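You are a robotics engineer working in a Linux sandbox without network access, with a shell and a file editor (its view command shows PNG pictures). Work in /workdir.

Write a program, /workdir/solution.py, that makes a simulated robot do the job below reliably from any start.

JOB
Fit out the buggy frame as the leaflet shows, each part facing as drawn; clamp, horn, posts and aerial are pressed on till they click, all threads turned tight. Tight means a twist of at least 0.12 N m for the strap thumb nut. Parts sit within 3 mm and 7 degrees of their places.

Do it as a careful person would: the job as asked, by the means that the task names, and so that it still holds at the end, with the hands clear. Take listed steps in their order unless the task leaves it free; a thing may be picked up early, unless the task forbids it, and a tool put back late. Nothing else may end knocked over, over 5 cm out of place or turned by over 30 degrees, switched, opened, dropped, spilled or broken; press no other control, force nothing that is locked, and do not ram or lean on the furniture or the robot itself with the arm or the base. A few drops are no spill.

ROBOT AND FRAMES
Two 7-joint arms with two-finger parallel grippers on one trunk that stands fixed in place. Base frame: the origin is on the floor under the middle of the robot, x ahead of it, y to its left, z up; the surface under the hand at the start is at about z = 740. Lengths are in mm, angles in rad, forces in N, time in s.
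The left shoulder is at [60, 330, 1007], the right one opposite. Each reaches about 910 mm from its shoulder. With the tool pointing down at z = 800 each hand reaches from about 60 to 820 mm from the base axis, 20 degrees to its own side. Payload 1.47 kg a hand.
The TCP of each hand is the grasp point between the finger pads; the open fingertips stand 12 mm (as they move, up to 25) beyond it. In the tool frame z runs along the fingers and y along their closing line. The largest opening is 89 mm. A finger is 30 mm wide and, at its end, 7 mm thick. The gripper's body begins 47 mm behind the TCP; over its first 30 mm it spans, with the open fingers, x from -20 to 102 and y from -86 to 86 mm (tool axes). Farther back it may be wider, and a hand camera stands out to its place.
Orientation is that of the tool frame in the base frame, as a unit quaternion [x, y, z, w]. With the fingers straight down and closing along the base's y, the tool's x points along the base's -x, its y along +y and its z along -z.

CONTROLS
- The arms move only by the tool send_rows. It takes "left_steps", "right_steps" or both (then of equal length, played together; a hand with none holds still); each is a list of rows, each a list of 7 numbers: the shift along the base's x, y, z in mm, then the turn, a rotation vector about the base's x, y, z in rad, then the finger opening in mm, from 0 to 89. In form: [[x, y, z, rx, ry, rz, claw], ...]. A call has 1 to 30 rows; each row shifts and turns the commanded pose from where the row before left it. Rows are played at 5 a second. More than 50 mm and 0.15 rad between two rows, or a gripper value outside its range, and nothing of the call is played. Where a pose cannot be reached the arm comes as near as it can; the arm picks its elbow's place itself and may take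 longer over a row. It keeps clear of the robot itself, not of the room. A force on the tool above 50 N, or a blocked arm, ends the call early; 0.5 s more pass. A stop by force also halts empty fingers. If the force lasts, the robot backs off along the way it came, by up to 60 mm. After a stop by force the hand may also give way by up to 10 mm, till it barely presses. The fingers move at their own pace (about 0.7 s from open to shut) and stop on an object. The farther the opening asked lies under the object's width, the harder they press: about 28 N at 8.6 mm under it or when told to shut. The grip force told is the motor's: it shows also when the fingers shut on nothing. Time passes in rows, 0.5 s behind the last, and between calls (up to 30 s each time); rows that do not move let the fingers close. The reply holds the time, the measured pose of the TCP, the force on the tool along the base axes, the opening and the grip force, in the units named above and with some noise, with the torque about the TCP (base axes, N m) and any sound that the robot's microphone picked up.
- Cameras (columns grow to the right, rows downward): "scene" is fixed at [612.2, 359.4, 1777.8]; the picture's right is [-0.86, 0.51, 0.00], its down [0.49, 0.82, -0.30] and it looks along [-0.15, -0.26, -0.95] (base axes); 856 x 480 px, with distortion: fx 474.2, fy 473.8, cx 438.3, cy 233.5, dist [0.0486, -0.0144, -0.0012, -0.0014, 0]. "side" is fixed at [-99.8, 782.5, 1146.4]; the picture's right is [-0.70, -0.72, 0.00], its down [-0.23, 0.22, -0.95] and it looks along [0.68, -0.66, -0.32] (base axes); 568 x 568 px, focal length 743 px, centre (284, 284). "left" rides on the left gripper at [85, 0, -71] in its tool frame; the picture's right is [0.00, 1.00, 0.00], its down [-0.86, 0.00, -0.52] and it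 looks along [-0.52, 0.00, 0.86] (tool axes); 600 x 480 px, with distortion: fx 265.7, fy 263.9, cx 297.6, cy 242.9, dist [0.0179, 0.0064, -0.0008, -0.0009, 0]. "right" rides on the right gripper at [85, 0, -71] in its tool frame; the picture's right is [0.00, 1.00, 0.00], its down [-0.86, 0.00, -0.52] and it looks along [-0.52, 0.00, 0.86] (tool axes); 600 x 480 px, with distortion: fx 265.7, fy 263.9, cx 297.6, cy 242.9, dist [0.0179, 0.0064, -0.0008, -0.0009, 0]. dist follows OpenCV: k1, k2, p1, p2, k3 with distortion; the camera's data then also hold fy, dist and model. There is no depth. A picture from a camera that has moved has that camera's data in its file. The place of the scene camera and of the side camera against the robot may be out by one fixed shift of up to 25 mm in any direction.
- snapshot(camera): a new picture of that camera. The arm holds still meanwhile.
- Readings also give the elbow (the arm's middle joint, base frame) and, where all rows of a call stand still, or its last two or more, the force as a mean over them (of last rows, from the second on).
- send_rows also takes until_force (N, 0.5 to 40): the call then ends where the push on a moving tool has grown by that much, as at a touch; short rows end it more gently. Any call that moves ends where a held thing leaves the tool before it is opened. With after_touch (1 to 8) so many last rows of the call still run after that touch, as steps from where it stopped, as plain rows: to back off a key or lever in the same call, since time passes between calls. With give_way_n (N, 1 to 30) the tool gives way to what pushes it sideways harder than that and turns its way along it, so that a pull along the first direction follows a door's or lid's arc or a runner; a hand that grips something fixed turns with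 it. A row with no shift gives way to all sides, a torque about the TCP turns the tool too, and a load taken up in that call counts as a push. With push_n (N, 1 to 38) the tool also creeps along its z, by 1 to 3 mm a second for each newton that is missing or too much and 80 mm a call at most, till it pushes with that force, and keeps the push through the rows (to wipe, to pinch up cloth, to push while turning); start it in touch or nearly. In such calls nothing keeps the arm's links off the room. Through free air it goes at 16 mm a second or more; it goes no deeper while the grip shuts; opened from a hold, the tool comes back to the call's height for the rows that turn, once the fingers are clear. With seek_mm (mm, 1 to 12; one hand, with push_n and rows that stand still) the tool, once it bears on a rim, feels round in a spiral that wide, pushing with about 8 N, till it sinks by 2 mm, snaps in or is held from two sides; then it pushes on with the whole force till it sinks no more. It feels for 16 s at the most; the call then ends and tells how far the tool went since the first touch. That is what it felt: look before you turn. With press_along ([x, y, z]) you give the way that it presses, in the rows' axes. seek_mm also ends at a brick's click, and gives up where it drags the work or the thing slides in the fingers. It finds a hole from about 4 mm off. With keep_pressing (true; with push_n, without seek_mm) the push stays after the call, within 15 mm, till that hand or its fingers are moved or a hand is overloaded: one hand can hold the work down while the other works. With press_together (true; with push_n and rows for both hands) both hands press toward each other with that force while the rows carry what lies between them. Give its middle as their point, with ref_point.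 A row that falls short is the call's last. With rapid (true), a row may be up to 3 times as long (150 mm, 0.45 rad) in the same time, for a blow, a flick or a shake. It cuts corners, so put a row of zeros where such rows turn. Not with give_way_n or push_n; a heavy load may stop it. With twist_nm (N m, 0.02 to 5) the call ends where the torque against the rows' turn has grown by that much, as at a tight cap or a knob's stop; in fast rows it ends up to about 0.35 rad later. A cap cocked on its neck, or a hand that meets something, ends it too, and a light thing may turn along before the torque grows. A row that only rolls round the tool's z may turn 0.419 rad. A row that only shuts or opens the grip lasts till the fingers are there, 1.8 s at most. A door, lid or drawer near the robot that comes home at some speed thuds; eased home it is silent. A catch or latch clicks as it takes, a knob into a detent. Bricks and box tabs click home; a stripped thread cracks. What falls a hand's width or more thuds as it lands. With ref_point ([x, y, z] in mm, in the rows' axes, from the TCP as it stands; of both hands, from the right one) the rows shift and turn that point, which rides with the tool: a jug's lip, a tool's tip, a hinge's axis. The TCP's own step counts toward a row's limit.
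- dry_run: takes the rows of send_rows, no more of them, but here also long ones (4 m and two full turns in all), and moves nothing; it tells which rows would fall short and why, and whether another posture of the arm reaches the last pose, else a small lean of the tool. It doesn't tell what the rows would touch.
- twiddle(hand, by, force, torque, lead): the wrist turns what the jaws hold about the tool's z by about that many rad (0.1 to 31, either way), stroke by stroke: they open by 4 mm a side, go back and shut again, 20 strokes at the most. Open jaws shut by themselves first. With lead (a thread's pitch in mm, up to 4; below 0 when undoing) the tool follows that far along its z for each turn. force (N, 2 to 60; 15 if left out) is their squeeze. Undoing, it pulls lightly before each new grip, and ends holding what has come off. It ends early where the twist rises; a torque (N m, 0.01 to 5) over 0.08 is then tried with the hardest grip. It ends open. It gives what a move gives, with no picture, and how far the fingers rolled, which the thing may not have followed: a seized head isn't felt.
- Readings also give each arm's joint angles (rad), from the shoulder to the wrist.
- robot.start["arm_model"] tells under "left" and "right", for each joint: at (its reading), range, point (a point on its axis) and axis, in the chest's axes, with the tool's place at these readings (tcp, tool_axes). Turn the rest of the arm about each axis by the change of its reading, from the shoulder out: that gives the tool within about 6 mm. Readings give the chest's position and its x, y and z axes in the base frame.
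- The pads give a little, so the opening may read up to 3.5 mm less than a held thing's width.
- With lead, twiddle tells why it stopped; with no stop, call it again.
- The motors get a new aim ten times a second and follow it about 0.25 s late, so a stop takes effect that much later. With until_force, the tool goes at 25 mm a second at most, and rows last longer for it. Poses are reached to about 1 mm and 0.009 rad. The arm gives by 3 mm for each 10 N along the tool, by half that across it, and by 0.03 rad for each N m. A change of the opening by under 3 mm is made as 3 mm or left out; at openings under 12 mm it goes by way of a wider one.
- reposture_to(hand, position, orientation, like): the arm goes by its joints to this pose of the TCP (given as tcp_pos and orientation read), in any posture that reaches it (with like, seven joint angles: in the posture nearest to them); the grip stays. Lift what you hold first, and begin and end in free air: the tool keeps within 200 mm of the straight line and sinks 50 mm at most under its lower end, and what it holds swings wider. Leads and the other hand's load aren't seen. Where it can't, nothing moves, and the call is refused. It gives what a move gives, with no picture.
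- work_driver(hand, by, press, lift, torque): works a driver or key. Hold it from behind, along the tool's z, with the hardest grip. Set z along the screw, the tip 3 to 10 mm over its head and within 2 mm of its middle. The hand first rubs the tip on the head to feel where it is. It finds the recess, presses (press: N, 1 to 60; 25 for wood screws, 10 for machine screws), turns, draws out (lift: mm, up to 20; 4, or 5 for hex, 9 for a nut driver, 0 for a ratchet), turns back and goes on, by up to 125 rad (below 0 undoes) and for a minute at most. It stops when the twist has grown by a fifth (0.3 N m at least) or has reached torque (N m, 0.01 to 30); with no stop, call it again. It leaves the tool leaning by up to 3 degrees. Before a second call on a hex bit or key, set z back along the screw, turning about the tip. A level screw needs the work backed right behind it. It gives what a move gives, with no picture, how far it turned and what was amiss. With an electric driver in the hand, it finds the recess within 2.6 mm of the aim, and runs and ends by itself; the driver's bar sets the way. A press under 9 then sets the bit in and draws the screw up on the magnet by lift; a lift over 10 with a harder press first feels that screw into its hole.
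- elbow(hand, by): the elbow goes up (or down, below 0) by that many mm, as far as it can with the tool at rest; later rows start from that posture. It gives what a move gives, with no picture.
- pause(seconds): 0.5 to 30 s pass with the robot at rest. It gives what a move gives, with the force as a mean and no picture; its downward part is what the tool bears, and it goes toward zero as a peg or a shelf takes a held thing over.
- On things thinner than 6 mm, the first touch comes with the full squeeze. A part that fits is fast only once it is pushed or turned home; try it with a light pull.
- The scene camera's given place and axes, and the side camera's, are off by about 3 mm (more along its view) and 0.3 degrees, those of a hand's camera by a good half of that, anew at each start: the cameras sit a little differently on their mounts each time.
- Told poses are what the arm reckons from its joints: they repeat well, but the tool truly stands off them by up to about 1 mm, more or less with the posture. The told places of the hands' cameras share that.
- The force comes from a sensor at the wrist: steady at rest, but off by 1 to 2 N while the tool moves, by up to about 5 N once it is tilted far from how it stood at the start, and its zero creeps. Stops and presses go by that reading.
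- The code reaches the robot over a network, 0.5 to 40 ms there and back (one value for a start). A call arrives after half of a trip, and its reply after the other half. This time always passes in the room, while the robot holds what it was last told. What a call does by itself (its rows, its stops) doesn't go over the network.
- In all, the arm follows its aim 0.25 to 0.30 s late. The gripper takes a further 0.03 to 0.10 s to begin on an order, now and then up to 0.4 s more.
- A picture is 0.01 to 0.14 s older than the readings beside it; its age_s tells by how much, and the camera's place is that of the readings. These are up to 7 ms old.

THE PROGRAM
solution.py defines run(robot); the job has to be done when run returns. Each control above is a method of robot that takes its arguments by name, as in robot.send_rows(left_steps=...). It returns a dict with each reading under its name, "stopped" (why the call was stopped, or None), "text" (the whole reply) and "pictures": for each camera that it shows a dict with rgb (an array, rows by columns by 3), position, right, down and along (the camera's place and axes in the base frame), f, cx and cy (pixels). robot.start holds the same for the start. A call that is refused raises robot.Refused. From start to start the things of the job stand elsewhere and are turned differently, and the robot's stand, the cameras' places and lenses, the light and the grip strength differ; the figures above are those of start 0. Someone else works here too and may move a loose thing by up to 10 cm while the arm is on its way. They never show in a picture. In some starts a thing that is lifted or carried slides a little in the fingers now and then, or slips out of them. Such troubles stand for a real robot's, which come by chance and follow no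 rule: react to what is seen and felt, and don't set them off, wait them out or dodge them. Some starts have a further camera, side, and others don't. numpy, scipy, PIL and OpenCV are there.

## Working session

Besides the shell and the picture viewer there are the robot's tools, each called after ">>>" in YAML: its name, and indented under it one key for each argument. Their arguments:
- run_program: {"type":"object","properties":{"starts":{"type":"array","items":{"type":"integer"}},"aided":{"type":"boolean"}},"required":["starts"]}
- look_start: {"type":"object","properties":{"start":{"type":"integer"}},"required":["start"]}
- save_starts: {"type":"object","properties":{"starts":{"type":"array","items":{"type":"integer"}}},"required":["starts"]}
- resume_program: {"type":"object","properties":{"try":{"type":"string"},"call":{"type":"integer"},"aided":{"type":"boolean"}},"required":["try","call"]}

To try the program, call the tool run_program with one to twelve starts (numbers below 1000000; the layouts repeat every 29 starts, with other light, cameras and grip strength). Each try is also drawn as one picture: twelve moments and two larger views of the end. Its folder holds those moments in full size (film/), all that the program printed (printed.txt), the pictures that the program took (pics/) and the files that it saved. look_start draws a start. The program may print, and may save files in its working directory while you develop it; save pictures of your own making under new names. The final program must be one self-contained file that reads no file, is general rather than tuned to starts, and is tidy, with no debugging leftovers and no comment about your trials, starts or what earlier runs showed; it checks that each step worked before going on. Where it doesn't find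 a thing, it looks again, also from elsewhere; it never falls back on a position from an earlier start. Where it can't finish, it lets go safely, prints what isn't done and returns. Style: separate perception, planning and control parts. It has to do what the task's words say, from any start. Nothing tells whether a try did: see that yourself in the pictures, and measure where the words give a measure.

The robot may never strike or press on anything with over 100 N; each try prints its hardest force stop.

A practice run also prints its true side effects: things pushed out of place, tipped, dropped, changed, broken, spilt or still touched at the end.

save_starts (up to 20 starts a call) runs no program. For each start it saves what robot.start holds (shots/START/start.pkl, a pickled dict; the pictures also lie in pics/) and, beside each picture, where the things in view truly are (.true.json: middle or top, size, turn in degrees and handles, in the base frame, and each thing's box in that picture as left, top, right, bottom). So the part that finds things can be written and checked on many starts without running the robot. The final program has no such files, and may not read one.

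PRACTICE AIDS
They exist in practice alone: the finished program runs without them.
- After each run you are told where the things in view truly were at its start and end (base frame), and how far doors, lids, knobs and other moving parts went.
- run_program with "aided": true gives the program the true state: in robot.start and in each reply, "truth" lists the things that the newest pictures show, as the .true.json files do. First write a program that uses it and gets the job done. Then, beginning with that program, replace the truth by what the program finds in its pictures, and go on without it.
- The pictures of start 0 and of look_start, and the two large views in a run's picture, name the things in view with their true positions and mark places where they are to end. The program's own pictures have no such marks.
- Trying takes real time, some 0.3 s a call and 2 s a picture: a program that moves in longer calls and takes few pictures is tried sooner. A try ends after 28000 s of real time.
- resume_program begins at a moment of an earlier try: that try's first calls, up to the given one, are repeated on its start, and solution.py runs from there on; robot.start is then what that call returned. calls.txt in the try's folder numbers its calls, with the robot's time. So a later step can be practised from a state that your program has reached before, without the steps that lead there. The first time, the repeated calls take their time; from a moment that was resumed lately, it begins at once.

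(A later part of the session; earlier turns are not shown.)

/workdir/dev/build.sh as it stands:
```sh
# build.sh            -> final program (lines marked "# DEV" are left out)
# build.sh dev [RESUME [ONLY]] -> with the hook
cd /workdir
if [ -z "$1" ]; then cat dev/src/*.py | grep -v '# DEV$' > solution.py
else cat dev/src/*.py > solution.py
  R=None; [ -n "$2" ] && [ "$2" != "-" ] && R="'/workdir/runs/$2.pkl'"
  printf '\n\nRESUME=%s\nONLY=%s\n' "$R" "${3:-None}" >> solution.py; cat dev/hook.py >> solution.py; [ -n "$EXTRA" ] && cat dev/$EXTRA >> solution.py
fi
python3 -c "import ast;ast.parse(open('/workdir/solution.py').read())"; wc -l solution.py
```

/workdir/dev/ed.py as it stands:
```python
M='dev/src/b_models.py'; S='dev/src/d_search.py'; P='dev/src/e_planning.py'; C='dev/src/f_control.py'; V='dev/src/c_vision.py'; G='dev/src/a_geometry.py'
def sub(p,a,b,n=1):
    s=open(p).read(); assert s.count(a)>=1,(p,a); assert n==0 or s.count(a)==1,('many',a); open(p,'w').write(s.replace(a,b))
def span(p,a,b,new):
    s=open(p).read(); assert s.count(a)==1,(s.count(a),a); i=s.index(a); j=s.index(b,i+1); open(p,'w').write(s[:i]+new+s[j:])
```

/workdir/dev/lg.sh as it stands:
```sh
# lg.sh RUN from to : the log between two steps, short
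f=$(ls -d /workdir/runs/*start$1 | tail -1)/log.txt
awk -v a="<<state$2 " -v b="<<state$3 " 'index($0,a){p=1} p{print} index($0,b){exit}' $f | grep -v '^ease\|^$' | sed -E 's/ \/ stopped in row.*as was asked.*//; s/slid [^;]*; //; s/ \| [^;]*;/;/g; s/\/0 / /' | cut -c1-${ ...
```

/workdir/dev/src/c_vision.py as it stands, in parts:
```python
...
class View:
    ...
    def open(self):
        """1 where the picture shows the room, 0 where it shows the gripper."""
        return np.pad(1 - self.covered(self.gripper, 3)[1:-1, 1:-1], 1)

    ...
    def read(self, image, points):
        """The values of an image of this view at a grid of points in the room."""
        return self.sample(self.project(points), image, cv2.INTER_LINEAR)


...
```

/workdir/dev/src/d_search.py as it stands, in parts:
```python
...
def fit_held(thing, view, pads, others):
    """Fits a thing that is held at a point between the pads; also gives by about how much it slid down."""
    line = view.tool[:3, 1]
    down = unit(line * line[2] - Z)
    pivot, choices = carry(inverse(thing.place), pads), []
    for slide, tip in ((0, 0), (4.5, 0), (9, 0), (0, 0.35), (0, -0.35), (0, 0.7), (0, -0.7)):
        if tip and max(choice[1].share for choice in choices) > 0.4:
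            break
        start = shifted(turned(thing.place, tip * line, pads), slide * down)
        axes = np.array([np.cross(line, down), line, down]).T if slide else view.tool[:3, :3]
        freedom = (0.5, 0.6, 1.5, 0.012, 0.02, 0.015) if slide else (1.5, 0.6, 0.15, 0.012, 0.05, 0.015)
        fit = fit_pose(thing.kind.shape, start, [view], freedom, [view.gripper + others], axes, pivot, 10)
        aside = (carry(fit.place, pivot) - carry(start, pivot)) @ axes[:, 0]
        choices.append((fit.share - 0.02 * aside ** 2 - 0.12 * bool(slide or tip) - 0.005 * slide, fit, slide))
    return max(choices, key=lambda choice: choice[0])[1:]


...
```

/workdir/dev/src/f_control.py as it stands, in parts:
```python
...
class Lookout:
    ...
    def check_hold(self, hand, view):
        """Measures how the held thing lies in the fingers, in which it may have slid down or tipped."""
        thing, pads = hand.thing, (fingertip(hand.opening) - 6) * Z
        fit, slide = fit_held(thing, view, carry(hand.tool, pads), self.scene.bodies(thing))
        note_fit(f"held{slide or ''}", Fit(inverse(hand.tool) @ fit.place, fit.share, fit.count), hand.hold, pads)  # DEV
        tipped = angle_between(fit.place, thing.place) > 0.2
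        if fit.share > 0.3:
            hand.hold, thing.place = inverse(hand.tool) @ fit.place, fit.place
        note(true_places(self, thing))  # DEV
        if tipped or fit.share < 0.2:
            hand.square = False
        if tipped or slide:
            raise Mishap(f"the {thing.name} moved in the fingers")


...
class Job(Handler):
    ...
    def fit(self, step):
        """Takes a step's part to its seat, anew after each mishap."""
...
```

```bash
cd /workdir; cat > /tmp/e.py <<'EOF'
exec(open('dev/ed.py').read())
sub(S,"""        choices.append((fit.share - 0.02 * aside ** 2 - 0.12 * bool(slide or tip) - 0.005 * slide, fit, slide))""",
"""        doubt = 0.02 * aside ** 2 + (0.12 + 0.005 * slide if slide else 0.3 * bool(tip))
        choices.append((fit.share - doubt, fit, slide))""")
sub(C,"if tipped or fit.share < 0.2:","if tipped or fit.share < 0.12:")
EOF
python3 /tmp/e.py; bash dev/build.sh dev -; cat dev/src/c_vision.py | sed -n 150,280p
```

```text
2240 solution.py
        chosen = np.flatnonzero(fronts[0] != fronts[1])
        chosen = chosen[view.holds(view.project(carry(place, shape.edge_points[chosen])), 4)]
        if len(chosen) > 2 * most:
            chosen = chosen[np.linspace(0, len(chosen) - 1, 2 * most).astype(int)]
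        local = shape.edge_points[chosen]
        points, runs = carry(place, local), shape.edge_runs[chosen] @ place[:3, :3].T
        pixels = view.project(points)
        along = unit(view.project(points + 0.1 * runs) - pixels)
        across = np.c_[along[:, 1], -along[:, 0]]
        sights = unit(points - view.eye)
        outward = unit(np.cross(runs, sights))
        bulge = (shape.edge_faces[0][chosen] + shape.edge_faces[1][chosen]) @ place[:3, :3].T
        outward *= np.sign((outward * bulge).sum(1))[:, None]
        across *= np.sign(((view.project(points + 0.1 * outward) - pixels) * across).sum(1))[:, None]
        distance = np.linalg.norm(points - view.eye, axis=1)
        pixel = (distance / view.focal[0])[:, None]
        rays = [unit(points + side * pixel * outward - view.eye) for side in (-0.3, 0.3, -1.2, 1.6)]
        depth, colour, body = [a.reshape(4, -1) for a in
                               cast([(shape, place)] + list(others), view.eye, np.vstack(rays))]
        keep = ((body[0] == 0) & (colour[0] == shape.colours[shape.edge_solids[chosen]])
                & (depth[0] > distance - 2.5) & (depth[1] > distance - 1.5)
                & (colour[0] == colour[2]) & (colour[1] == colour[3]))
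        step = (COLOURS[colour[0]] - COLOURS[colour[1]]) @ CONTRAST.T
        size = np.linalg.norm(step, axis=1)
        keep &= size > 25
        rounding = shape.rounding * ((shape.highs - shape.lows).min(1) > 5)[shape.edge_solids[chosen]]
        inset = rounding * np.maximum(2 * (outward * bulge).sum(1) / (bulge * bulge).sum(1) - 1, 0)
        points -= inset[:, None] * outward
        self.view, self.across = view, across[keep]
        self.local, self.pixels = carry(inverse(place), points[keep]), view.project(points[keep])
        self.filter = (step[keep] / size[keep, None] ** 2) @ CONTRAST
        self.size = size[keep]

    def strengths(self, reach):
        """How well the picture shows each colour step, at half pixels across the outline."""
        steps = np.arange(-2 * reach - 2, 2 * reach + 3) / 2
        along = np.c_[-self.across[:, 1], self.across[:, 0]]
        line = self.pixels[:, None] + steps[:, None] * self.across[:, None]
        colours = sum(self.view.sample(line + side * along[:, None]) for side in (-0.8, 0, 0.8)) / 3
        profile = np.einsum("nsc,nc->ns", colours, self.filter)
        return (profile[:, :-4] + profile[:, 1:-3] - profile[:, 3:-1] - profile[:, 4:]) / 2

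    def offsets(self, strengths, expected, window):
        """The place of the best step near the expected one, and how much it can be trusted."""
        reach = (strengths.shape[1] - 1) / 4
        steps = np.arange(strengths.shape[1]) / 2 - reach
        peaks = np.zeros_like(strengths)
        inner = strengths[:, 1:-1]
        peaks[:, 1:-1] = np.where((inner > strengths[:, :-2]) & (inner >= strengths[:, 2:]), inner, 0)
        best = (peaks * np.exp(-0.5 * ((steps - expected[:, None]) / window) ** 2)).argmax(1)
        best = np.clip(best, 1, len(steps) - 2)
        rows = np.arange(len(best))
        left, mid, right = (strengths[rows, best + k] for k in (-1, 0, 1))
        fine = np.clip(0.5 * (left - right) / np.minimum(left - 2 * mid + right, -1e-6), -1, 1)
        height = peaks[rows, best]
        trust = np.clip((height - 0.08) / 0.2, 0, 1) * np.clip(height * self.size / 25, 0, 1)
        return steps[best] + fine / 2, trust

    def slopes(self, place, pivot, axes):
        """Pixels across the outline for each mm along, and each rad about, the given axes."""
        points = carry(place, self.local)
        base = self.view.project(points)
        pull = np.stack([((self.view.project(points + 0.01 * a) - base) * self.across).sum(1) * 100
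                         for a in np.eye(3)], 1)
        return np.hstack([pull @ axes, np.cross(points - pivot, pull) @ axes])


@dataclass
class Fit:
    place: np.ndarray
    share: float = 0.0  # of the outline that was found where the pose puts it
    count: int = 0      # outline points in view


def fit_pose(shape, start, views, freedom, others=(), axes=np.eye(3), pivot=None, reach=8, slack=0.0):
    """Moves a shape till its outline lies on the edges in the views.

    freedom says how far it may be off along (mm) and about (rad) the three axes, slack by how many
    pixels each view may be off. others holds, for each view, the bodies that may hide it or lie behind it.
    """
    freedom = np.maximum(np.r_[freedom, [slack] * 2 * len(views)], 1e-6)
    pivot = shape.middle if pivot is None else pivot
    views = [copy.copy(view) for view in views]
    place, moved, fit = start, np.zeros(len(freedom)), Fit(start)
    for stage_reach, window in ((reach, 2.0), (4, 1.5), (3, 1.2), (3, 1.0)):
        about = carry(place, pivot)
        outlines = [Outline(v, shape, place, o) for v, o in zip(views, others or [()] * len(views))]
        slopes = [np.hstack([o.slopes(place, about, axes), np.kron(own, o.across)])
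                  for o, own in zip(outlines, np.eye(len(views))) if len(o.local)]
        outlines = [o for o in outlines if len(o.local)]
        if sum(len(o.local) for o in outlines) < 8:
            return Fit(place)
        strengths = [o.strengths(stage_reach) for o in outlines]
        jacobian = np.vstack(slopes)
        step = np.zeros(len(freedom))
        if stage_reach > 4:
            step = best_step(np.vstack(strengths), jacobian, freedom, stage_reach)
        for _ in range(5):
            found = [o.offsets(s, j @ step, window) for o, s, j in zip(outlines, strengths, slopes)]
            offset, trust = (np.hstack(a) for a in zip(*found))
            miss = offset - jacobian @ step
            weight = trust / (1 + (miss / (0.5 * window)) ** 2) ** 2
            weight *= 4 / (1 + len(weight) / 150)
            normal = jacobian.T @ (jacobian * weight[:, None]) + np.diag(freedom ** -2)
            step = np.linalg.solve(normal, jacobian.T @ (weight * offset) - moved / freedom ** 2)
        moved += step
        place = shifted(turned(place, axes @ step[3:6], about), axes @ step[:3])
        for view, shift in zip(views, step[6:].reshape(-1, 2)):
            view.centre = view.centre + shift
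        found = (trust > 0.3) & (np.abs(offset - jacobian @ step) < 1.0)
        fit = Fit(place, found.mean(), len(found))
    return fit


def best_step(strengths, jacobian, freedom, reach):
    """Of a grid of small moves, the one that brings most of the outline onto its edges."""
    if len(strengths) > 300:
        some = np.linspace(0, len(strengths) - 1, 300).astype(int)
        strengths, jacobian = strengths[some], jacobian[some]
    scaled = jacobian * freedom
    _, sizes, ways = np.linalg.svd(scaled / np.sqrt(len(scaled)), full_matrices=False)
    spans = np.minimum(2 * sizes[:3], 0.7 * reach)
    ticks = [np.linspace(-s, s, 2 * int(s / 0.7) + 1) * (s >= 0.7) / max(size, 1e-9)
             for s, size in zip(spans, sizes)]
    grid = np.stack(np.meshgrid(*ticks), -1).reshape(-1, 3) @ ways[:3]
    at = np.rint(2 * (grid @ scaled.T + reach)).astype(int)
    padded = np.pad(np.clip(strengths, 0, 0.45), ((0, 0), (1, 1)))
    scores = padded[np.arange(len(strengths)), np.clip(at + 1, 0, padded.shape[1] - 1)].mean(1)
    return grid[np.argmax(scores * (1 - 0.02 * (grid ** 2).sum(1)))] * freedom
```

>>> run_program:
  starts: [126,127,128,129,130,131,132,133,134,135]
  aided: true

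```text
start 126: the program ran to its end; ended at 1412 s after 860 calls; force stops 0; side effects: none; picture: runs/030_start126/film.png
truly, at the start (base frame, mm): buggy motor middle [759.0, 246.0, 758.0], turned 57.0 degrees; speed controller middle [549.0, 410.0, 751.0], turned -2.0 degrees; receiver middle [425.0, 240.0, 749.0], turned 165.0 degrees; steering servo middle [393.0, 77.0, 762.0], turned -102.0 degrees; drive pack middle [462.0, 131.0, 751.0], turned -82.0 degrees; pack strap middle [485.0, -48.0, 749.0], turned -89.0 degrees; front buffer middle [435.0, 339.0, 749.0], turned -135.0 degrees; buffer brace middle [401.0, -20.0, 748.0], turned -177.0 degrees; short red damper stay middle [726.0, -209.0, 767.0], turned -97.0 degrees; tall blue damper stay middle [720.0, -265.0, 774.0], turned -97.0 degrees; motor clamp middle [558.0, 316.0, 748.0], turned -47.0 degrees; strap thumb nut middle [456.0, -243.0, 746.0], turned -178.0 degrees; body post middle [615.0, -194.0, 778.0], turned -97.0 degrees; strap thumb nut middle [417.0, -173.0, 746.0], turned -58.0 degrees; body post middle [608.0, -254.0, 778.0], turned -97.0 degrees; servo horn middle [753.0, -24.0, 746.0], turned -95.0 degrees
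truly, at the end (base frame, mm): buggy motor middle [667.0, 134.0, 762.0], turned -91.0 degrees; speed controller middle [665.0, 73.0, 755.0], turned -90.0 degrees; receiver middle [665.0, 31.0, 753.0], turned -90.0 degrees; steering servo middle [665.0, -12.0, 766.0], turned -89.0 degrees; drive pack middle [591.0, 61.0, 755.0], turned 90.0 degrees; pack strap middle [591.0, 61.0, 776.0], turned 89.0 degrees; front buffer middle [629.0, -128.0, 753.0], turned -90.0 degrees; buffer brace middle [629.0, -125.0, 770.0], turned -90.0 degrees; short red damper stay middle [628.0, -67.0, 789.0], turned 90.0 degrees; tall blue damper stay middle [629.0, 191.0, 796.0], turned -90.0 degrees; motor clamp middle [667.0, 127.0, 767.0], turned 89.0 degrees; strap thumb nut middle [591.0, 139.0, 779.0], turned -54.0 degrees; body post middle [656.0, -125.0, 797.0], turned -22.0 degrees; strap thumb nut middle [591.0, -17.0, 779.0], turned 133.0 degrees; body post middle [600.0, -125.0, 797.0], turned 129.0 degrees; servo horn middle [656.0, -21.0, 791.0], turned -92.0 degrees
horn: the horn is not home
horn: the horn moved in the fingers
clamp: the clamp moved in the fingers
clamp: the clamp does not go into its seat
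clamp: the clamp moved in the fingers
strap: the fingers missed the strap
strap: the strap does not go into its seat
All parts are fitted.

start 127: the program ran to its end; ended at 1492 s after 809 calls; force stops 0; side effects: none; picture: runs/030_start127/film.png
truly, at the start (base frame, mm): buggy motor middle [758.0, 211.0, 761.0], turned -168.0 degrees; speed controller middle [423.0, 221.0, 751.0], turned 149.0 degrees; receiver middle [615.0, 211.0, 749.0], turned -58.0 degrees; steering servo middle [482.0, -318.0, 762.0], turned -120.0 degrees; drive pack middle [427.0, 58.0, 751.0], turned -96.0 degrees; pack strap middle [380.0, -202.0, 749.0], turned 89.0 degrees; front buffer middle [633.0, 110.0, 749.0], turned -88.0 degrees; buffer brace middle [473.0, -98.0, 748.0], turned 93.0 degrees; short red damper stay middle [744.0, -372.0, 767.0], turned -90.0 degrees; tall blue damper stay middle [744.0, -428.0, 774.0], turned -90.0 degrees; motor clamp middle [753.0, 115.0, 748.0], turned -1.0 degrees; strap thumb nut middle [433.0, -418.0, 746.0], turned -147.0 degrees; body post middle [632.0, -369.0, 778.0], turned -90.0 degrees; strap thumb nut middle [457.0, -256.0, 746.0], turned -117.0 degrees; body post middle [632.0, -429.0, 778.0], turned -90.0 degrees; servo horn middle [446.0, -369.0, 746.0], turned 14.0 degrees
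truly, at the end (base frame, mm): buggy motor middle [665.0, -21.0, 762.0], turned -90.0 degrees; speed controller middle [662.0, -81.0, 755.0], turned 90.0 degrees; receiver middle [663.0, -123.0, 753.0], turned -90.0 degrees; steering servo middle [662.0, -167.0, 766.0], turned -90.0 degrees; drive pack middle [589.0, -94.0, 755.0], turned 90.0 degrees; pack strap middle [588.0, -93.0, 776.0], turned -89.0 degrees; front buffer middle [628.0, -282.0, 753.0], turned -89.0 degrees; buffer brace middle [628.0, -279.0, 770.0], turned -90.0 degrees; short red damper stay middle [627.0, -221.0, 789.0], turned -90.0 degrees; tall blue damper stay middle [625.0, 36.0, 796.0], turned 90.0 degrees; motor clamp middle [664.0, -27.0, 767.0], turned 90.0 degrees; strap thumb nut middle [588.0, -16.0, 779.0], turned -66.0 degrees; body post middle [656.0, -279.0, 797.0], turned 60.0 degrees; strap thumb nut middle [589.0, -172.0, 779.0], turned -120.0 degrees; body post middle [600.0, -280.0, 797.0], turned 119.0 degrees; servo horn middle [653.0, -177.0, 791.0], turned -86.0 degrees
horn: the horn moved in the fingers
clamp: the clamp slipped out of the fingers
clamp: the clamp does not go into its seat
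clamp: the clamp is not home
clamp: the clamp slipped out of the fingers
clamp: the clamp is not found
clamp: the clamp is not found
buffer: the buffer moved in the fingers
buffer: the buffer moved in the fingers
All parts are fitted.

start 128: the program ran to its end; ended at 652 s after 444 calls; force stops 0; side effects: none; picture: runs/030_start128/film.png
truly, at the start (base frame, mm): buggy motor middle [651.0, 294.0, 758.0], turned -171.0 degrees; speed controller middle [681.0, 213.0, 751.0], turned 76.0 degrees; receiver middle [439.0, 233.0, 749.0], turned 86.0 degrees; steering servo middle [310.0, -287.0, 762.0], turned -136.0 degrees; drive pack middle [293.0, 98.0, 751.0], turned -81.0 degrees; pack strap middle [344.0, -78.0, 749.0], turned -84.0 degrees; front buffer middle [411.0, 161.0, 749.0], turned -83.0 degrees; buffer brace middle [270.0, -81.0, 748.0], turned 3.0 degrees; short red damper stay middle [559.0, -291.0, 767.0], turned -91.0 degrees; tall blue damper stay middle [558.0, -347.0, 774.0], turned -91.0 degrees; motor clamp middle [296.0, 255.0, 748.0], turned 102.0 degrees; strap thumb nut middle [238.0, -392.0, 746.0], turned -74.0 degrees; body post middle [447.0, -287.0, 778.0], turned -91.0 degrees; strap thumb nut middle [635.0, -331.0, 746.0], turned 75.0 degrees; body post middle [446.0, -347.0, 778.0], turned -91.0 degrees; servo horn middle [247.0, -239.0, 746.0], turned -137.0 degrees
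truly, at the end (base frame, mm): buggy motor middle [515.0, 32.0, 762.0], turned -90.0 degrees; speed controller middle [514.0, -29.0, 755.0], turned 91.0 degrees; receiver middle [514.0, -70.0, 753.0], turned -90.0 degrees; steering servo middle [515.0, -114.0, 766.0], turned -90.0 degrees; drive pack middle [440.0, -41.0, 755.0], turned 90.0 degrees; pack strap middle [344.0, -78.0, 749.0], turned -84.0 degrees; front buffer middle [411.0, 161.0, 749.0], turned -83.0 degrees; buffer brace middle [270.0, -81.0, 748.0], turned 3.0 degrees; short red damper stay middle [559.0, -291.0, 767.0], turned -91.0 degrees; tall blue damper stay middle [558.0, -347.0, 774.0], turned -91.0 degrees; motor clamp middle [296.0, 255.0, 748.0], turned 102.0 degrees; strap thumb nut middle [238.0, -392.0, 746.0], turned -74.0 degrees; body post middle [447.0, -287.0, 778.0], turned -91.0 degrees; strap thumb nut middle [635.0, -331.0, 746.0], turned 75.0 degrees; body post middle [446.0, -347.0, 778.0], turned -91.0 degrees; servo horn middle [506.0, -124.0, 791.0], turned -93.0 degrees
controller: the controller moved in the fingers
controller: the controller is not where it was
controller: the controller does not go into its seat
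motor: the motor is not home
horn: the horn moved in the fingers
clamp: the right hand fell short
clamp: the right hand fell short
clamp: the right hand fell short
clamp: the right hand fell short
clamp: the right hand fell short
clamp: the right hand fell short
clamp: the right hand fell short
clamp: the right hand fell short
clamp: the right hand fell short
clamp: the right hand fell short
clamp: the right hand fell short
clamp: the right hand fell short
Giving up: the clamp could not be fitted.
Not done: clamp, buffer, strap, brace, nut, nut, tall stay, short stay, post, post, aerial.

start 129: the program ran to its end; ended at 998 s after 501 calls; force stops 0; side effects: none; picture: runs/030_start129/film.png
truly, at the start (base frame, mm): buggy motor middle [647.0, 205.0, 758.0], turned -169.0 degrees; speed controller middle [503.0, 236.0, 751.0], turned -35.0 degrees; receiver middle [383.0, 260.0, 749.0], turned 10.0 degrees; steering servo middle [301.0, -244.0, 762.0], turned 137.0 degrees; drive pack middle [338.0, 162.0, 751.0], turned -8.0 degrees; pack strap middle [410.0, -89.0, 749.0], turned -90.0 degrees; front buffer middle [404.0, 339.0, 749.0], turned -95.0 degrees; buffer brace middle [328.0, 3.0, 748.0], turned 127.0 degrees; short red damper stay middle [602.0, -263.0, 767.0], turned -87.0 degrees; tall blue damper stay middle [605.0, -319.0, 774.0], turned -87.0 degrees; motor clamp middle [533.0, 317.0, 748.0], turned -18.0 degrees; strap thumb nut middle [361.0, -175.0, 746.0], turned 138.0 degrees; body post middle [490.0, -267.0, 778.0], turned -87.0 degrees; strap thumb nut middle [682.0, -310.0, 746.0], turned -85.0 degrees; body post middle [493.0, -327.0, 778.0], turned -87.0 degrees; servo horn middle [290.0, -176.0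, 746.0], turned 168.0 degrees
truly, at the end (base frame, mm): buggy motor middle [570.0, 75.0, 762.0], turned -91.0 degrees; speed controller middle [567.0, 15.0, 755.0], turned 89.0 degrees; receiver middle [567.0, -27.0, 753.0], turned -90.0 degrees; steering servo middle [567.0, -70.0, 766.0], turned -90.0 degrees; drive pack middle [493.0, 3.0, 755.0], turned -91.0 degrees; pack strap middle [493.0, 4.0, 776.0], turned -91.0 degrees; front buffer middle [530.0, -185.0, 753.0], turned -90.0 degrees; buffer brace middle [530.0, -183.0, 770.0], turned 90.0 degrees; short red damper stay middle [530.0, -125.0, 789.0], turned 89.0 degrees; tall blue damper stay middle [533.0, 133.0, 796.0], turned 89.0 degrees; motor clamp middle [570.0, 69.0, 767.0], turned 89.0 degrees; strap thumb nut middle [493.0, -74.0, 779.0], turned 30.0 degrees; body post middle [558.0, -183.0, 797.0], turned -179.0 degrees; strap thumb nut middle [494.0, 82.0, 779.0], turned -35.0 degrees; body post middle [502.0, -182.0, 797.0], turned 139.0 degrees; servo horn middle [558.0, -80.0, 791.0], turned -90.0 degrees
motor: the motor is not home
clamp: the clamp moved in the fingers
All parts are fitted.

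start 130: the program ran to its end; ended at 1097 s after 549 calls; force stops 0; side effects: none; picture: runs/030_start130/film.png
truly, at the start (base frame, mm): buggy motor middle [370.0, 343.0, 758.0], turned 178.0 degrees; speed controller middle [354.0, 289.0, 751.0], turned -6.0 degrees; receiver middle [242.0, 59.0, 749.0], turned -63.0 degrees; steering servo middle [318.0, -202.0, 762.0], turned 16.0 degrees; drive pack middle [287.0, 204.0, 751.0], turned 21.0 degrees; pack strap middle [243.0, -165.0, 749.0], turned -96.0 degrees; front buffer middle [439.0, 209.0, 749.0], turned -97.0 degrees; buffer brace middle [296.0, -18.0, 748.0], turned -78.0 degrees; short red damper stay middle [551.0, -250.0, 767.0], turned -91.0 degrees; tall blue damper stay middle [550.0, -306.0, 774.0], turned -91.0 degrees; motor clamp middle [320.0, 87.0, 748.0], turned -70.0 degrees; strap thumb nut middle [272.0, -307.0, 746.0], turned -9.0 degrees; body post middle [439.0, -247.0, 778.0], turned -91.0 degrees; strap thumb nut middle [303.0, -359.0, 746.0], turned 59.0 degrees; body post middle [438.0, -307.0, 778.0], turned -91.0 degrees; servo horn middle [711.0, -239.0, 746.0], turned -132.0 degrees
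truly, at the end (base frame, mm): buggy motor middle [516.0, 79.0, 762.0], turned -90.0 degrees; speed controller middle [514.0, 18.0, 755.0], turned -90.0 degrees; receiver middle [514.0, -24.0, 753.0], turned -90.0 degrees; steering servo middle [515.0, -66.0, 766.0], turned -90.0 degrees; drive pack middle [440.0, 6.0, 755.0], turned -90.0 degrees; pack strap middle [440.0, 6.0, 776.0], turned -90.0 degrees; front buffer middle [478.0, -182.0, 753.0], turned -90.0 degrees; buffer brace middle [478.0, -180.0, 770.0], turned -90.0 degrees; short red damper stay middle [478.0, -122.0, 789.0], turned 90.0 degrees; tall blue damper stay middle [478.0, 136.0, 796.0], turned 90.0 degrees; motor clamp middle [516.0, 73.0, 767.0], turned -90.0 degrees; strap thumb nut middle [440.0, -71.0, 779.0], turned 172.0 degrees; body post middle [506.0, -179.0, 797.0], turned 120.0 degrees; strap thumb nut middle [440.0, 85.0, 779.0], turned -76.0 degrees; body post middle [450.0, -179.0, 797.0], turned 106.0 degrees; servo horn middle [506.0, -77.0, 791.0], turned -88.0 degrees
receiver: the receiver is not where it was
motor: the motor is not home
All parts are fitted.

start 131: the program ran to its end; ended at 458 s after 243 calls; force stops 0; side effects: none; picture: runs/030_start131/film.png
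truly, at the start (base frame, mm): buggy motor middle [698.0, 374.0, 758.0], turned 129.0 degrees; speed controller middle [417.0, 447.0, 751.0], turned 40.0 degrees; receiver middle [323.0, 364.0, 749.0], turned -173.0 degrees; steering servo middle [334.0, -27.0, 762.0], turned -158.0 degrees; drive pack middle [362.0, 190.0, 751.0], turned -90.0 degrees; pack strap middle [303.0, 168.0, 749.0], turned -81.0 degrees; front buffer middle [469.0, 323.0, 749.0], turned -110.0 degrees; buffer brace middle [300.0, 47.0, 748.0], turned -85.0 degrees; short red damper stay middle [606.0, -138.0, 767.0], turned -89.0 degrees; tall blue damper stay middle [608.0, -194.0, 774.0], turned -89.0 degrees; motor clamp middle [411.0, 229.0, 748.0], turned 180.0 degrees; strap thumb nut middle [307.0, -177.0, 746.0], turned -140.0 degrees; body post middle [494.0, -139.0, 778.0], turned -89.0 degrees; strap thumb nut middle [394.0, -74.0, 746.0], turned -20.0 degrees; body post middle [496.0, -199.0, 778.0], turned -89.0 degrees; servo horn middle [763.0, -254.0, 746.0], turned -63.0 degrees
truly, at the end (base frame, mm): buggy motor middle [568.0, 177.0, 762.0], turned -90.0 degrees; speed controller middle [566.0, 117.0, 755.0], turned -90.0 degrees; receiver middle [566.0, 75.0, 753.0], turned -90.0 degrees; steering servo middle [566.0, 33.0, 766.0], turned -90.0 degrees; drive pack middle [492.0, 105.0, 755.0], turned 90.0 degrees; pack strap middle [303.0, 168.0, 749.0], turned -81.0 degrees; front buffer middle [469.0, 323.0, 749.0], turned -110.0 degrees; buffer brace middle [300.0, 47.0, 748.0], turned -85.0 degrees; short red damper stay middle [606.0, -138.0, 767.0], turned -89.0 degrees; tall blue damper stay middle [608.0, -194.0, 774.0], turned -89.0 degrees; motor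 clamp middle [411.0, 229.0, 748.0], turned 180.0 degrees; strap thumb nut middle [307.0, -177.0, 746.0], turned -140.0 degrees; body post middle [494.0, -139.0, 778.0], turned -89.0 degrees; strap thumb nut middle [394.0, -74.0, 746.0], turned -20.0 degrees; body post middle [496.0, -199.0, 778.0], turned -89.0 degrees; servo horn middle [763.0, -254.0, 746.0], turned -63.0 degrees
servo: the servo moved in the fingers
motor: the motor is not home
pack: the pack moved in the fingers
horn: there is no way to take the horn to its seat
horn: there is no way to take the horn to its seat
horn: there is no way to take the horn to its seat
horn: there is no way to take the horn to its seat
horn: the horn is not where it was
horn: the horn is not where it was
horn: there is no way to take the horn to its seat
horn: the horn is not where it was
horn: the horn is not where it was
horn: the horn is not where it was
horn: the fingers missed the horn
horn: the horn is not where it was
Giving up: the horn could not be fitted.
Not done: horn, clamp, buffer, strap, brace, nut, nut, tall stay, short stay, post, post, aerial.

start 132: the program ran to its end; ended at 1362 s after 736 calls; force stops 0; side effects: none; picture: runs/030_start132/film.png
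truly, at the start (base frame, mm): buggy motor middle [435.0, 236.0, 758.0], turned 138.0 degrees; speed controller middle [398.0, -17.0, 751.0], turned 79.0 degrees; receiver middle [321.0, -26.0, 749.0], turned -26.0 degrees; steering servo middle [309.0, -302.0, 762.0], turned 73.0 degrees; drive pack middle [340.0, 71.0, 751.0], turned 20.0 degrees; pack strap middle [397.0, -142.0, 749.0], turned -97.0 degrees; front buffer middle [508.0, 157.0, 749.0], turned -86.0 degrees; buffer brace middle [333.0, -152.0, 748.0], turned -171.0 degrees; short red damper stay middle [607.0, -291.0, 767.0], turned -84.0 degrees; tall blue damper stay middle [613.0, -347.0, 774.0], turned -84.0 degrees; motor clamp middle [795.0, 235.0, 748.0], turned -101.0 degrees; strap thumb nut middle [357.0, -258.0, 746.0], turned 98.0 degrees; body post middle [496.0, -300.0, 778.0], turned -84.0 degrees; strap thumb nut middle [296.0, -77.0, 746.0], turned 85.0 degrees; body post middle [502.0, -360.0, 778.0], turned -84.0 degrees; servo horn middle [351.0, -295.0, 746.0], turned 118.0 degrees
truly, at the end (base frame, mm): buggy motor middle [565.0, 30.0, 762.0], turned -89.0 degrees; speed controller middle [564.0, -30.0, 755.0], turned 91.0 degrees; receiver middle [565.0, -72.0, 753.0], turned -89.0 degrees; steering servo middle [566.0, -115.0, 766.0], turned -89.0 degrees; drive pack middle [491.0, -43.0, 755.0], turned -89.0 degrees; pack strap middle [492.0, -43.0, 776.0], turned 91.0 degrees; front buffer middle [532.0, -231.0, 753.0], turned -89.0 degrees; buffer brace middle [532.0, -228.0, 770.0], turned -89.0 degrees; short red damper stay middle [531.0, -170.0, 789.0], turned -89.0 degrees; tall blue damper stay middle [526.0, 87.0, 796.0], turned -89.0 degrees; motor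 clamp middle [566.0, 24.0, 767.0], turned 91.0 degrees; strap thumb nut middle [492.0, -121.0, 779.0], turned 99.0 degrees; body post middle [560.0, -228.0, 797.0], turned -23.0 degrees; strap thumb nut middle [489.0, 35.0, 779.0], turned -107.0 degrees; body post middle [504.0, -229.0, 797.0], turned -157.0 degrees; servo horn middle [557.0, -125.0, 791.0], turned -88.0 degrees
motor: the motor slipped out of the fingers
motor: the motor is not home
horn: the horn moved in the fingers
horn: the horn is not home
horn: the horn is not home
horn: the horn is not home
horn: the horn is not home
clamp: the clamp moved in the fingers
post: the post moved in the fingers
All parts are fitted.

start 133: the program ran to its end; ended at 1075 s after 526 calls; force stops 0; side effects: none; picture: runs/030_start133/film.png
truly, at the start (base frame, mm): buggy motor middle [808.0, 160.0, 758.0], turned -176.0 degrees; speed controller middle [383.0, 207.0, 751.0], turned 85.0 degrees; receiver middle [293.0, 67.0, 749.0], turned 124.0 degrees; steering servo middle [713.0, -451.0, 762.0], turned 4.0 degrees; drive pack middle [373.0, 3.0, 751.0], turned -88.0 degrees; pack strap middle [398.0, -192.0, 749.0], turned -93.0 degrees; front buffer middle [537.0, 108.0, 749.0], turned -94.0 degrees; buffer brace middle [338.0, -170.0, 748.0], turned 179.0 degrees; short red damper stay middle [600.0, -353.0, 767.0], turned -90.0 degrees; tall blue damper stay middle [600.0, -409.0, 774.0], turned -90.0 degrees; motor clamp middle [495.0, 212.0, 748.0], turned 51.0 degrees; strap thumb nut middle [549.0, -460.0, 746.0], turned 78.0 degrees; body post middle [488.0, -351.0, 778.0], turned -90.0 degrees; strap thumb nut middle [299.0, -84.0, 746.0], turned 60.0 degrees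; body post middle [488.0, -411.0, 778.0], turned -90.0 degrees; servo horn middle [395.0, -314.0, 746.0], turned -7.0 degrees
truly, at the end (base frame, mm): buggy motor middle [566.0, -26.0, 762.0], turned -90.0 degrees; speed controller middle [565.0, -86.0, 755.0], turned 91.0 degrees; receiver middle [566.0, -129.0, 753.0], turned -89.0 degrees; steering servo middle [566.0, -172.0, 766.0], turned -90.0 degrees; drive pack middle [491.0, -100.0, 755.0], turned 91.0 degrees; pack strap middle [491.0, -100.0, 776.0], turned 91.0 degrees; front buffer middle [531.0, -288.0, 753.0], turned -90.0 degrees; buffer brace middle [531.0, -285.0, 770.0], turned -89.0 degrees; short red damper stay middle [530.0, -227.0, 789.0], turned 91.0 degrees; tall blue damper stay middle [528.0, 31.0, 796.0], turned 91.0 degrees; motor clamp middle [566.0, -33.0, 767.0], turned 90.0 degrees; strap thumb nut middle [490.0, -21.0, 779.0], turned 10.0 degrees; body post middle [559.0, -285.0, 797.0], turned 135.0 degrees; strap thumb nut middle [492.0, -177.0, 779.0], turned 68.0 degrees; body post middle [503.0, -285.0, 797.0], turned -59.0 degrees; servo horn middle [557.0, -182.0, 791.0], turned -90.0 degrees
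motor: the motor is not home
All parts are fitted.

start 134: the program ran to its end; ended at 1201 s after 632 calls; force stops 0; side effects: none; picture: runs/030_start134/film.png
truly, at the start (base frame, mm): buggy motor middle [832.0, 233.0, 758.0], turned -5.0 degrees; speed controller middle [497.0, 342.0, 751.0], turned -84.0 degrees; receiver middle [430.0, -14.0, 749.0], turned -105.0 degrees; steering servo middle [427.0, -149.0, 762.0], turned 149.0 degrees; drive pack middle [439.0, 99.0, 751.0], turned 84.0 degrees; pack strap middle [491.0, -76.0, 749.0], turned -90.0 degrees; front buffer middle [555.0, 219.0, 749.0], turned -93.0 degrees; buffer brace middle [435.0, -259.0, 748.0], turned -108.0 degrees; short red damper stay middle [700.0, -253.0, 767.0], turned -90.0 degrees; tall blue damper stay middle [700.0, -309.0, 774.0], turned -90.0 degrees; motor clamp middle [425.0, 284.0, 748.0], turned 146.0 degrees; strap thumb nut middle [462.0, -352.0, 746.0], turned 56.0 degrees; body post middle [588.0, -251.0, 778.0], turned -90.0 degrees; strap thumb nut middle [791.0, -291.0, 746.0], turned -76.0 degrees; body post middle [588.0, -311.0, 778.0], turned -90.0 degrees; servo horn middle [552.0, -344.0, 749.0], turned 144.0 degrees
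truly, at the end (base frame, mm): buggy motor middle [664.0, 77.0, 762.0], turned -89.0 degrees; speed controller middle [662.0, 17.0, 755.0], turned -89.0 degrees; receiver middle [663.0, -25.0, 753.0], turned 91.0 degrees; steering servo middle [663.0, -68.0, 766.0], turned -89.0 degrees; drive pack middle [588.0, 4.0, 755.0], turned -89.0 degrees; pack strap middle [589.0, 5.0, 776.0], turned -89.0 degrees; front buffer middle [629.0, -184.0, 753.0], turned -89.0 degrees; buffer brace middle [628.0, -181.0, 770.0], turned 91.0 degrees; short red damper stay middle [628.0, -123.0, 789.0], turned 91.0 degrees; tall blue damper stay middle [624.0, 134.0, 796.0], turned -89.0 degrees; motor clamp middle [663.0, 71.0, 767.0], turned -89.0 degrees; strap thumb nut middle [589.0, -74.0, 779.0], turned -89.0 degrees; body post middle [656.0, -181.0, 797.0], turned 2.0 degrees; strap thumb nut middle [587.0, 82.0, 779.0], turned 5.0 degrees; body post middle [600.0, -182.0, 797.0], turned -58.0 degrees; servo horn middle [654.0, -78.0, 791.0], turned -89.0 degrees
clamp: the clamp is not home
clamp: the clamp moved in the fingers
nut: the fingers missed the nut
All parts are fitted.

start 135: the program ran to its end; ended at 1156 s after 616 calls; force stops 0; side effects: none; picture: runs/030_start135/film.png
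truly, at the start (base frame, mm): buggy motor middle [628.0, 249.0, 758.0], turned -56.0 degrees; speed controller middle [385.0, 281.0, 751.0], turned 125.0 degrees; receiver middle [244.0, -3.0, 749.0], turned -154.0 degrees; steering servo middle [292.0, -213.0, 762.0], turned -88.0 degrees; drive pack middle [306.0, 101.0, 751.0], turned -135.0 degrees; pack strap middle [331.0, -86.0, 749.0], turned -86.0 degrees; front buffer middle [455.0, 220.0, 749.0], turned -175.0 degrees; buffer brace middle [286.0, -115.0, 748.0], turned -1.0 degrees; short red damper stay middle [550.0, -303.0, 767.0], turned -90.0 degrees; tall blue damper stay middle [550.0, -359.0, 774.0], turned -90.0 degrees; motor clamp middle [273.0, 221.0, 748.0], turned -109.0 degrees; strap thumb nut middle [293.0, -300.0, 746.0], turned 72.0 degrees; body post middle [438.0, -301.0, 778.0], turned -90.0 degrees; strap thumb nut middle [512.0, -401.0, 746.0], turned 173.0 degrees; body post middle [438.0, -361.0, 778.0], turned -90.0 degrees; servo horn middle [634.0, -317.0, 746.0], turned 96.0 degrees
truly, at the end (base frame, mm): buggy motor middle [531.0, 26.0, 762.0], turned -98.0 degrees; speed controller middle [522.0, -34.0, 755.0], turned 82.0 degrees; receiver middle [516.0, -75.0, 753.0], turned -98.0 degrees; steering servo middle [510.0, -118.0, 766.0], turned -97.0 degrees; drive pack middle [447.0, -36.0, 755.0], turned 82.0 degrees; pack strap middle [447.0, -35.0, 776.0], turned -98.0 degrees; front buffer middle [460.0, -227.0, 753.0], turned -97.0 degrees; buffer brace middle [460.0, -225.0, 770.0], turned -98.0 degrees; short red damper stay middle [467.0, -167.0, 789.0], turned -98.0 degrees; tall blue damper stay middle [502.0, 88.0, 796.0], turned 82.0 degrees; motor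 clamp middle [531.0, 20.0, 767.0], turned 82.0 degrees; strap thumb nut middle [436.0, -113.0, 779.0], turned 31.0 degrees; body post middle [487.0, -228.0, 797.0], turned -113.0 degrees; strap thumb nut middle [457.0, 42.0, 779.0], turned -113.0 degrees; body post middle [432.0, -221.0, 797.0], turned 83.0 degrees; servo horn middle [500.0, -127.0, 791.0], turned -95.0 degrees
motor: the motor is not home
strap: the fingers missed the strap
All parts are fitted.
```

```bash
cd /workdir; W=260 bash dev/lg.sh 128 4 6 | head -50
```

```text
<<state4 call 359 clock 505.9 real 511 cpu 55>>
#79 lying 0.84 1.7 0.1 -0.1; TRUE [-2.   0.7  0.6] tilt 90/90 yaw -137.0/-55
== horn: left w31.8 last False square True cost 11.3 t=516.1 [0, 67] grip 32.1 False
#80 held 0.80/70 -0.4 0.2 0.0; TRUE [-2.1  0.1  0.4] tilt 90/89 yaw -137.0/-56
#81 held 0.86/70 0.0 0.0 0.0; TRUE [-0.9  0.   1.1] tilt 25/24 yaw 151.0/150
put False [-0.  -0.6 -0.6]
#82 #83 rests 0.84 [ 0. -0.  1.] TRUE [-0.4  0.1 -0.3] tilt 0 yaw 146.0/147
#84 lying 0.84 -0.4 -0.1 -0.0; TRUE [ 0.   0.1 -0.3] tilt 0/0 yaw 146.0/146
== horn: left w13.9 last True square True cost 1.6 t=557.1 [0, 0] grip 14.1 False
#85 held4.5 0.82/40 -0.5 0.3 0.2; TRUE [0.3 0.6 0.1] tilt 0/1 yaw 145.0/145
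!! horn: the horn moved in the fingers (call 388)
#86 frame 0.65/575 0.4 0.6 0.3; held 0.77/44 -0.0 -0.1 0.0; TRUE [-1.9 -1.2  1.1] tilt 1/1 yaw -90.0/-90
#87 frame 0.57/564 0.0 0.0 -0.0; held 0.55/49 0.1 -0.2 -0.0; TRUE [-1.3 -0.3  1.3] tilt 1 yaw -90.0/-90
over [ 0.4 -0.8] down [ 0.3 -0.2  0.4]
(4N -0.1) (8N -0.2) (12N -0.3) (16N -0.4) (19N -0.9) (18N -3.6) press [-0.1 -0.2 -3.6] [-0.5, 1.2, 18.5] False
#88 frame 0.70/582 -0.3 0.1 -0.4; seated 0.82 0.1 0.5 -0.0; TRUE [-1.2 -0.7  1.6] tilt 0/0 yaw -93.0/-94
on crown [ 0.6 -0.4  2.3]
(4N -0.1) (8N -0.2) (12N -0.3) (15N -0.4) (19N -0.5) (22N -0.5) (25N -0.7) (29N -0.8) (32N -1.9 click) (34N -1.9 click) press [-0.1 -0.2 -1.9] [-3.8, 3.6, 34.0] True
#89 frame 0.60/645 0.4 -0.8 -0.1; TRUE [-1.4  0.6  1.1] tilt 0 yaw -93.0/-90
<<state5 call 429 clock 613.2 real 597 cpu 61>>
!! clamp: the right hand fell short (call 432)
!! clamp: the right hand fell short (call 433)
!! clamp: the right hand fell short (call 434)
!! clamp: the right hand fell short (call 435)
!! clamp: the right hand fell short (call 436)
!! clamp: the right hand fell short (call 437)
!! clamp: the right hand fell short (call 438)
!! clamp: the right hand fell short (call 439)
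!! clamp: the right hand fell short (call 440)
!! clamp: the right hand fell short (call 441)
!! clamp: the right hand fell short (call 442)
!! clamp: the right hand fell short (call 443)
!! Giving up: the clamp could not be fitted. (call 443)
!! Not done: clamp, buffer, strap, brace, nut, nut, tall stay, short stay, post, post, aerial. (call 444)
```

```bash
cd /workdir; W=260 bash dev/lg.sh 131 4 5 | head -60; head -c 600 runs/030_start131/log.txt; cat dev/show.py | head -60
```

```text
<<state4 call 160 clock 249.4 real 302 cpu 37>>
!! horn: there is no way to take the horn to its seat (call 160)
#49 hunted horn [ 764. -256.  746.] 0.77
#50 #51 studied 0.81 -1.6 1.3 -0.0; TRUE [0.3 0.9 0.5] tilt 90/90 yaw -63.0/18
!! horn: there is no way to take the horn to its seat (call 166)
#52 hunted horn [ 764. -255.  746.] 0.84
#53 #54 studied 0.81 -0.7 0.6 -0.0; TRUE [0.1 0.5 0.5] tilt 90/90 yaw -63.0/19
!! horn: there is no way to take the horn to its seat (call 172)
#55 #56 hunted horn [ 920. -255.  746.] 0.57
studied 0.57 0.0 -0.0 0.0; TRUE [-157.2    1.3    0.5] tilt 90/90 yaw -63.0/62
!! horn: there is no way to take the horn to its seat (call 177)
#57 #58 #59 #60 #61 hunted horn [ 474. -412.  746.] 0.55
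#62 #63 
!! horn: the horn is not where it was (call 193)
#64 hunted horn [ 465. -639.  746.] 0.52
#65 #66 
!! horn: the horn is not where it was (call 199)
#67 lying 0.52 -9.3 -19.0 -0.0; TRUE [287.7 246.1   0.5] tilt 90/90 yaw -63.0/18
#68 lying 0.53 -2.7 0.7 -0.0; TRUE [290.5 246.    0.5] tilt 90/90 yaw -63.0/6
!! horn: there is no way to take the horn to its seat (call 203)
#69 hunted horn [ 468. -720.  748.] 0.61
#70 #71 
!! horn: the horn is not where it was (call 209)
#72 #73 hunted horn [ 464. -575.  746.] 0.58
#74 #75 
!! horn: the horn is not where it was (call 217)
#76 hunted horn [ 463. -383.  746.] 0.67
#77 #78 
!! horn: the horn is not where it was (call 223)
#79 hunted horn [ 544. -421.  746.] 0.52
#80 #81 studied 0.41 0.8 0.2 -0.1; TRUE [217.9 166.5   0.5] tilt 90/90 yaw -63.0/80
#82 lying 0.48 1.1 0.1 0.0; TRUE [216.8 166.4   0.5] tilt 90/90 yaw -63.0/80
== horn: right w13.8 last False square True cost 20.6 t=422.9 [1, 1] missed by [ 0.6 -0.1 15.1]
!! horn: the fingers missed the horn (call 234)
#83 #84 hunted horn [ 465. -599.  746.] 0.71
#85 #86 
!! horn: the horn is not where it was (call 242)
!! Giving up: the horn could not be fitted. (call 242)
!! Not done: horn, clamp, buffer, strap, brace, nut, nut, tall stay, short stay, post, post, aerial. (call 243)
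#0 #1 #2 #3 #4 #5 #6 #7 #8 #9 #10 #11 missing []
<<stateS call 32 clock 55.4 real 150 cpu 27>>
#12 lying 0.67/0 -0.4 -0.3 -0.1 | 0.0 -0.0 0.3; TRUE [-0.2  0.4  0.5] tilt 0/0 yaw -158.0/-158
== servo: right w20.0 last True square True cost -0.1 t=84.8 [0, 0] grip 20.0 False
#13 held 0.68/112 -0.7 0.0 -0.0 | 0.0 0.7 0.1; TRUE [ 0.7  0.8 -0. ] tilt 0/1 yaw -158.0/-158
#14 frame 0.56/843 0.6 -0.4 0.7 | 0.1 -0.0 0.0; held4.5 0.68/94 0.5 -0.1 4.8 | 0.0 -0.8 0.1; TRUE [-1.6  1.   0. ] tilt 2/1 yaw -90.0/-90

!! servo: the servo moved in the fingers (call 41)
#15 frame 0.55/850 -0.0 -0.3 0.2 | 0.0 -0."""show.py RUN n[:name] ...  name: thing name, 'held' or 'raw'; draws the state after the look"""
from lib import *
r=Run(sys.argv[1]); ims=[]; size=int(os.environ.get('SIZE',330))
for a in sys.argv[2:]:
    n,_,name=a.partition(':'); n=int(n); v=r.view(n); sc,held=r.scene(n,os.environ.get('WHEN','after'))
    if name=='raw': im=np.clip(255*(np.clip(v.rgb[...,::-1],0,255)/255)**0.8,0,255).astype(np.uint8)
    else:
        th=held if name in ('','held') else min(sc.named(name.replace('_',' ')),key=lambda t:np.linalg.norm(t.middle-v.tool[:3,3]))
        im=draw(v,*th.body,v.gripper+sc.bodies(th),k=size,pad=20)
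    cv2.putText(im,a,(2,12),0,0.45,(255,255,0),1); ims.append(im)
cv2.imwrite('/workdir/out/m1.png',tile(ims,min(len(ims),int(os.environ.get('COLS',4))),size))
```

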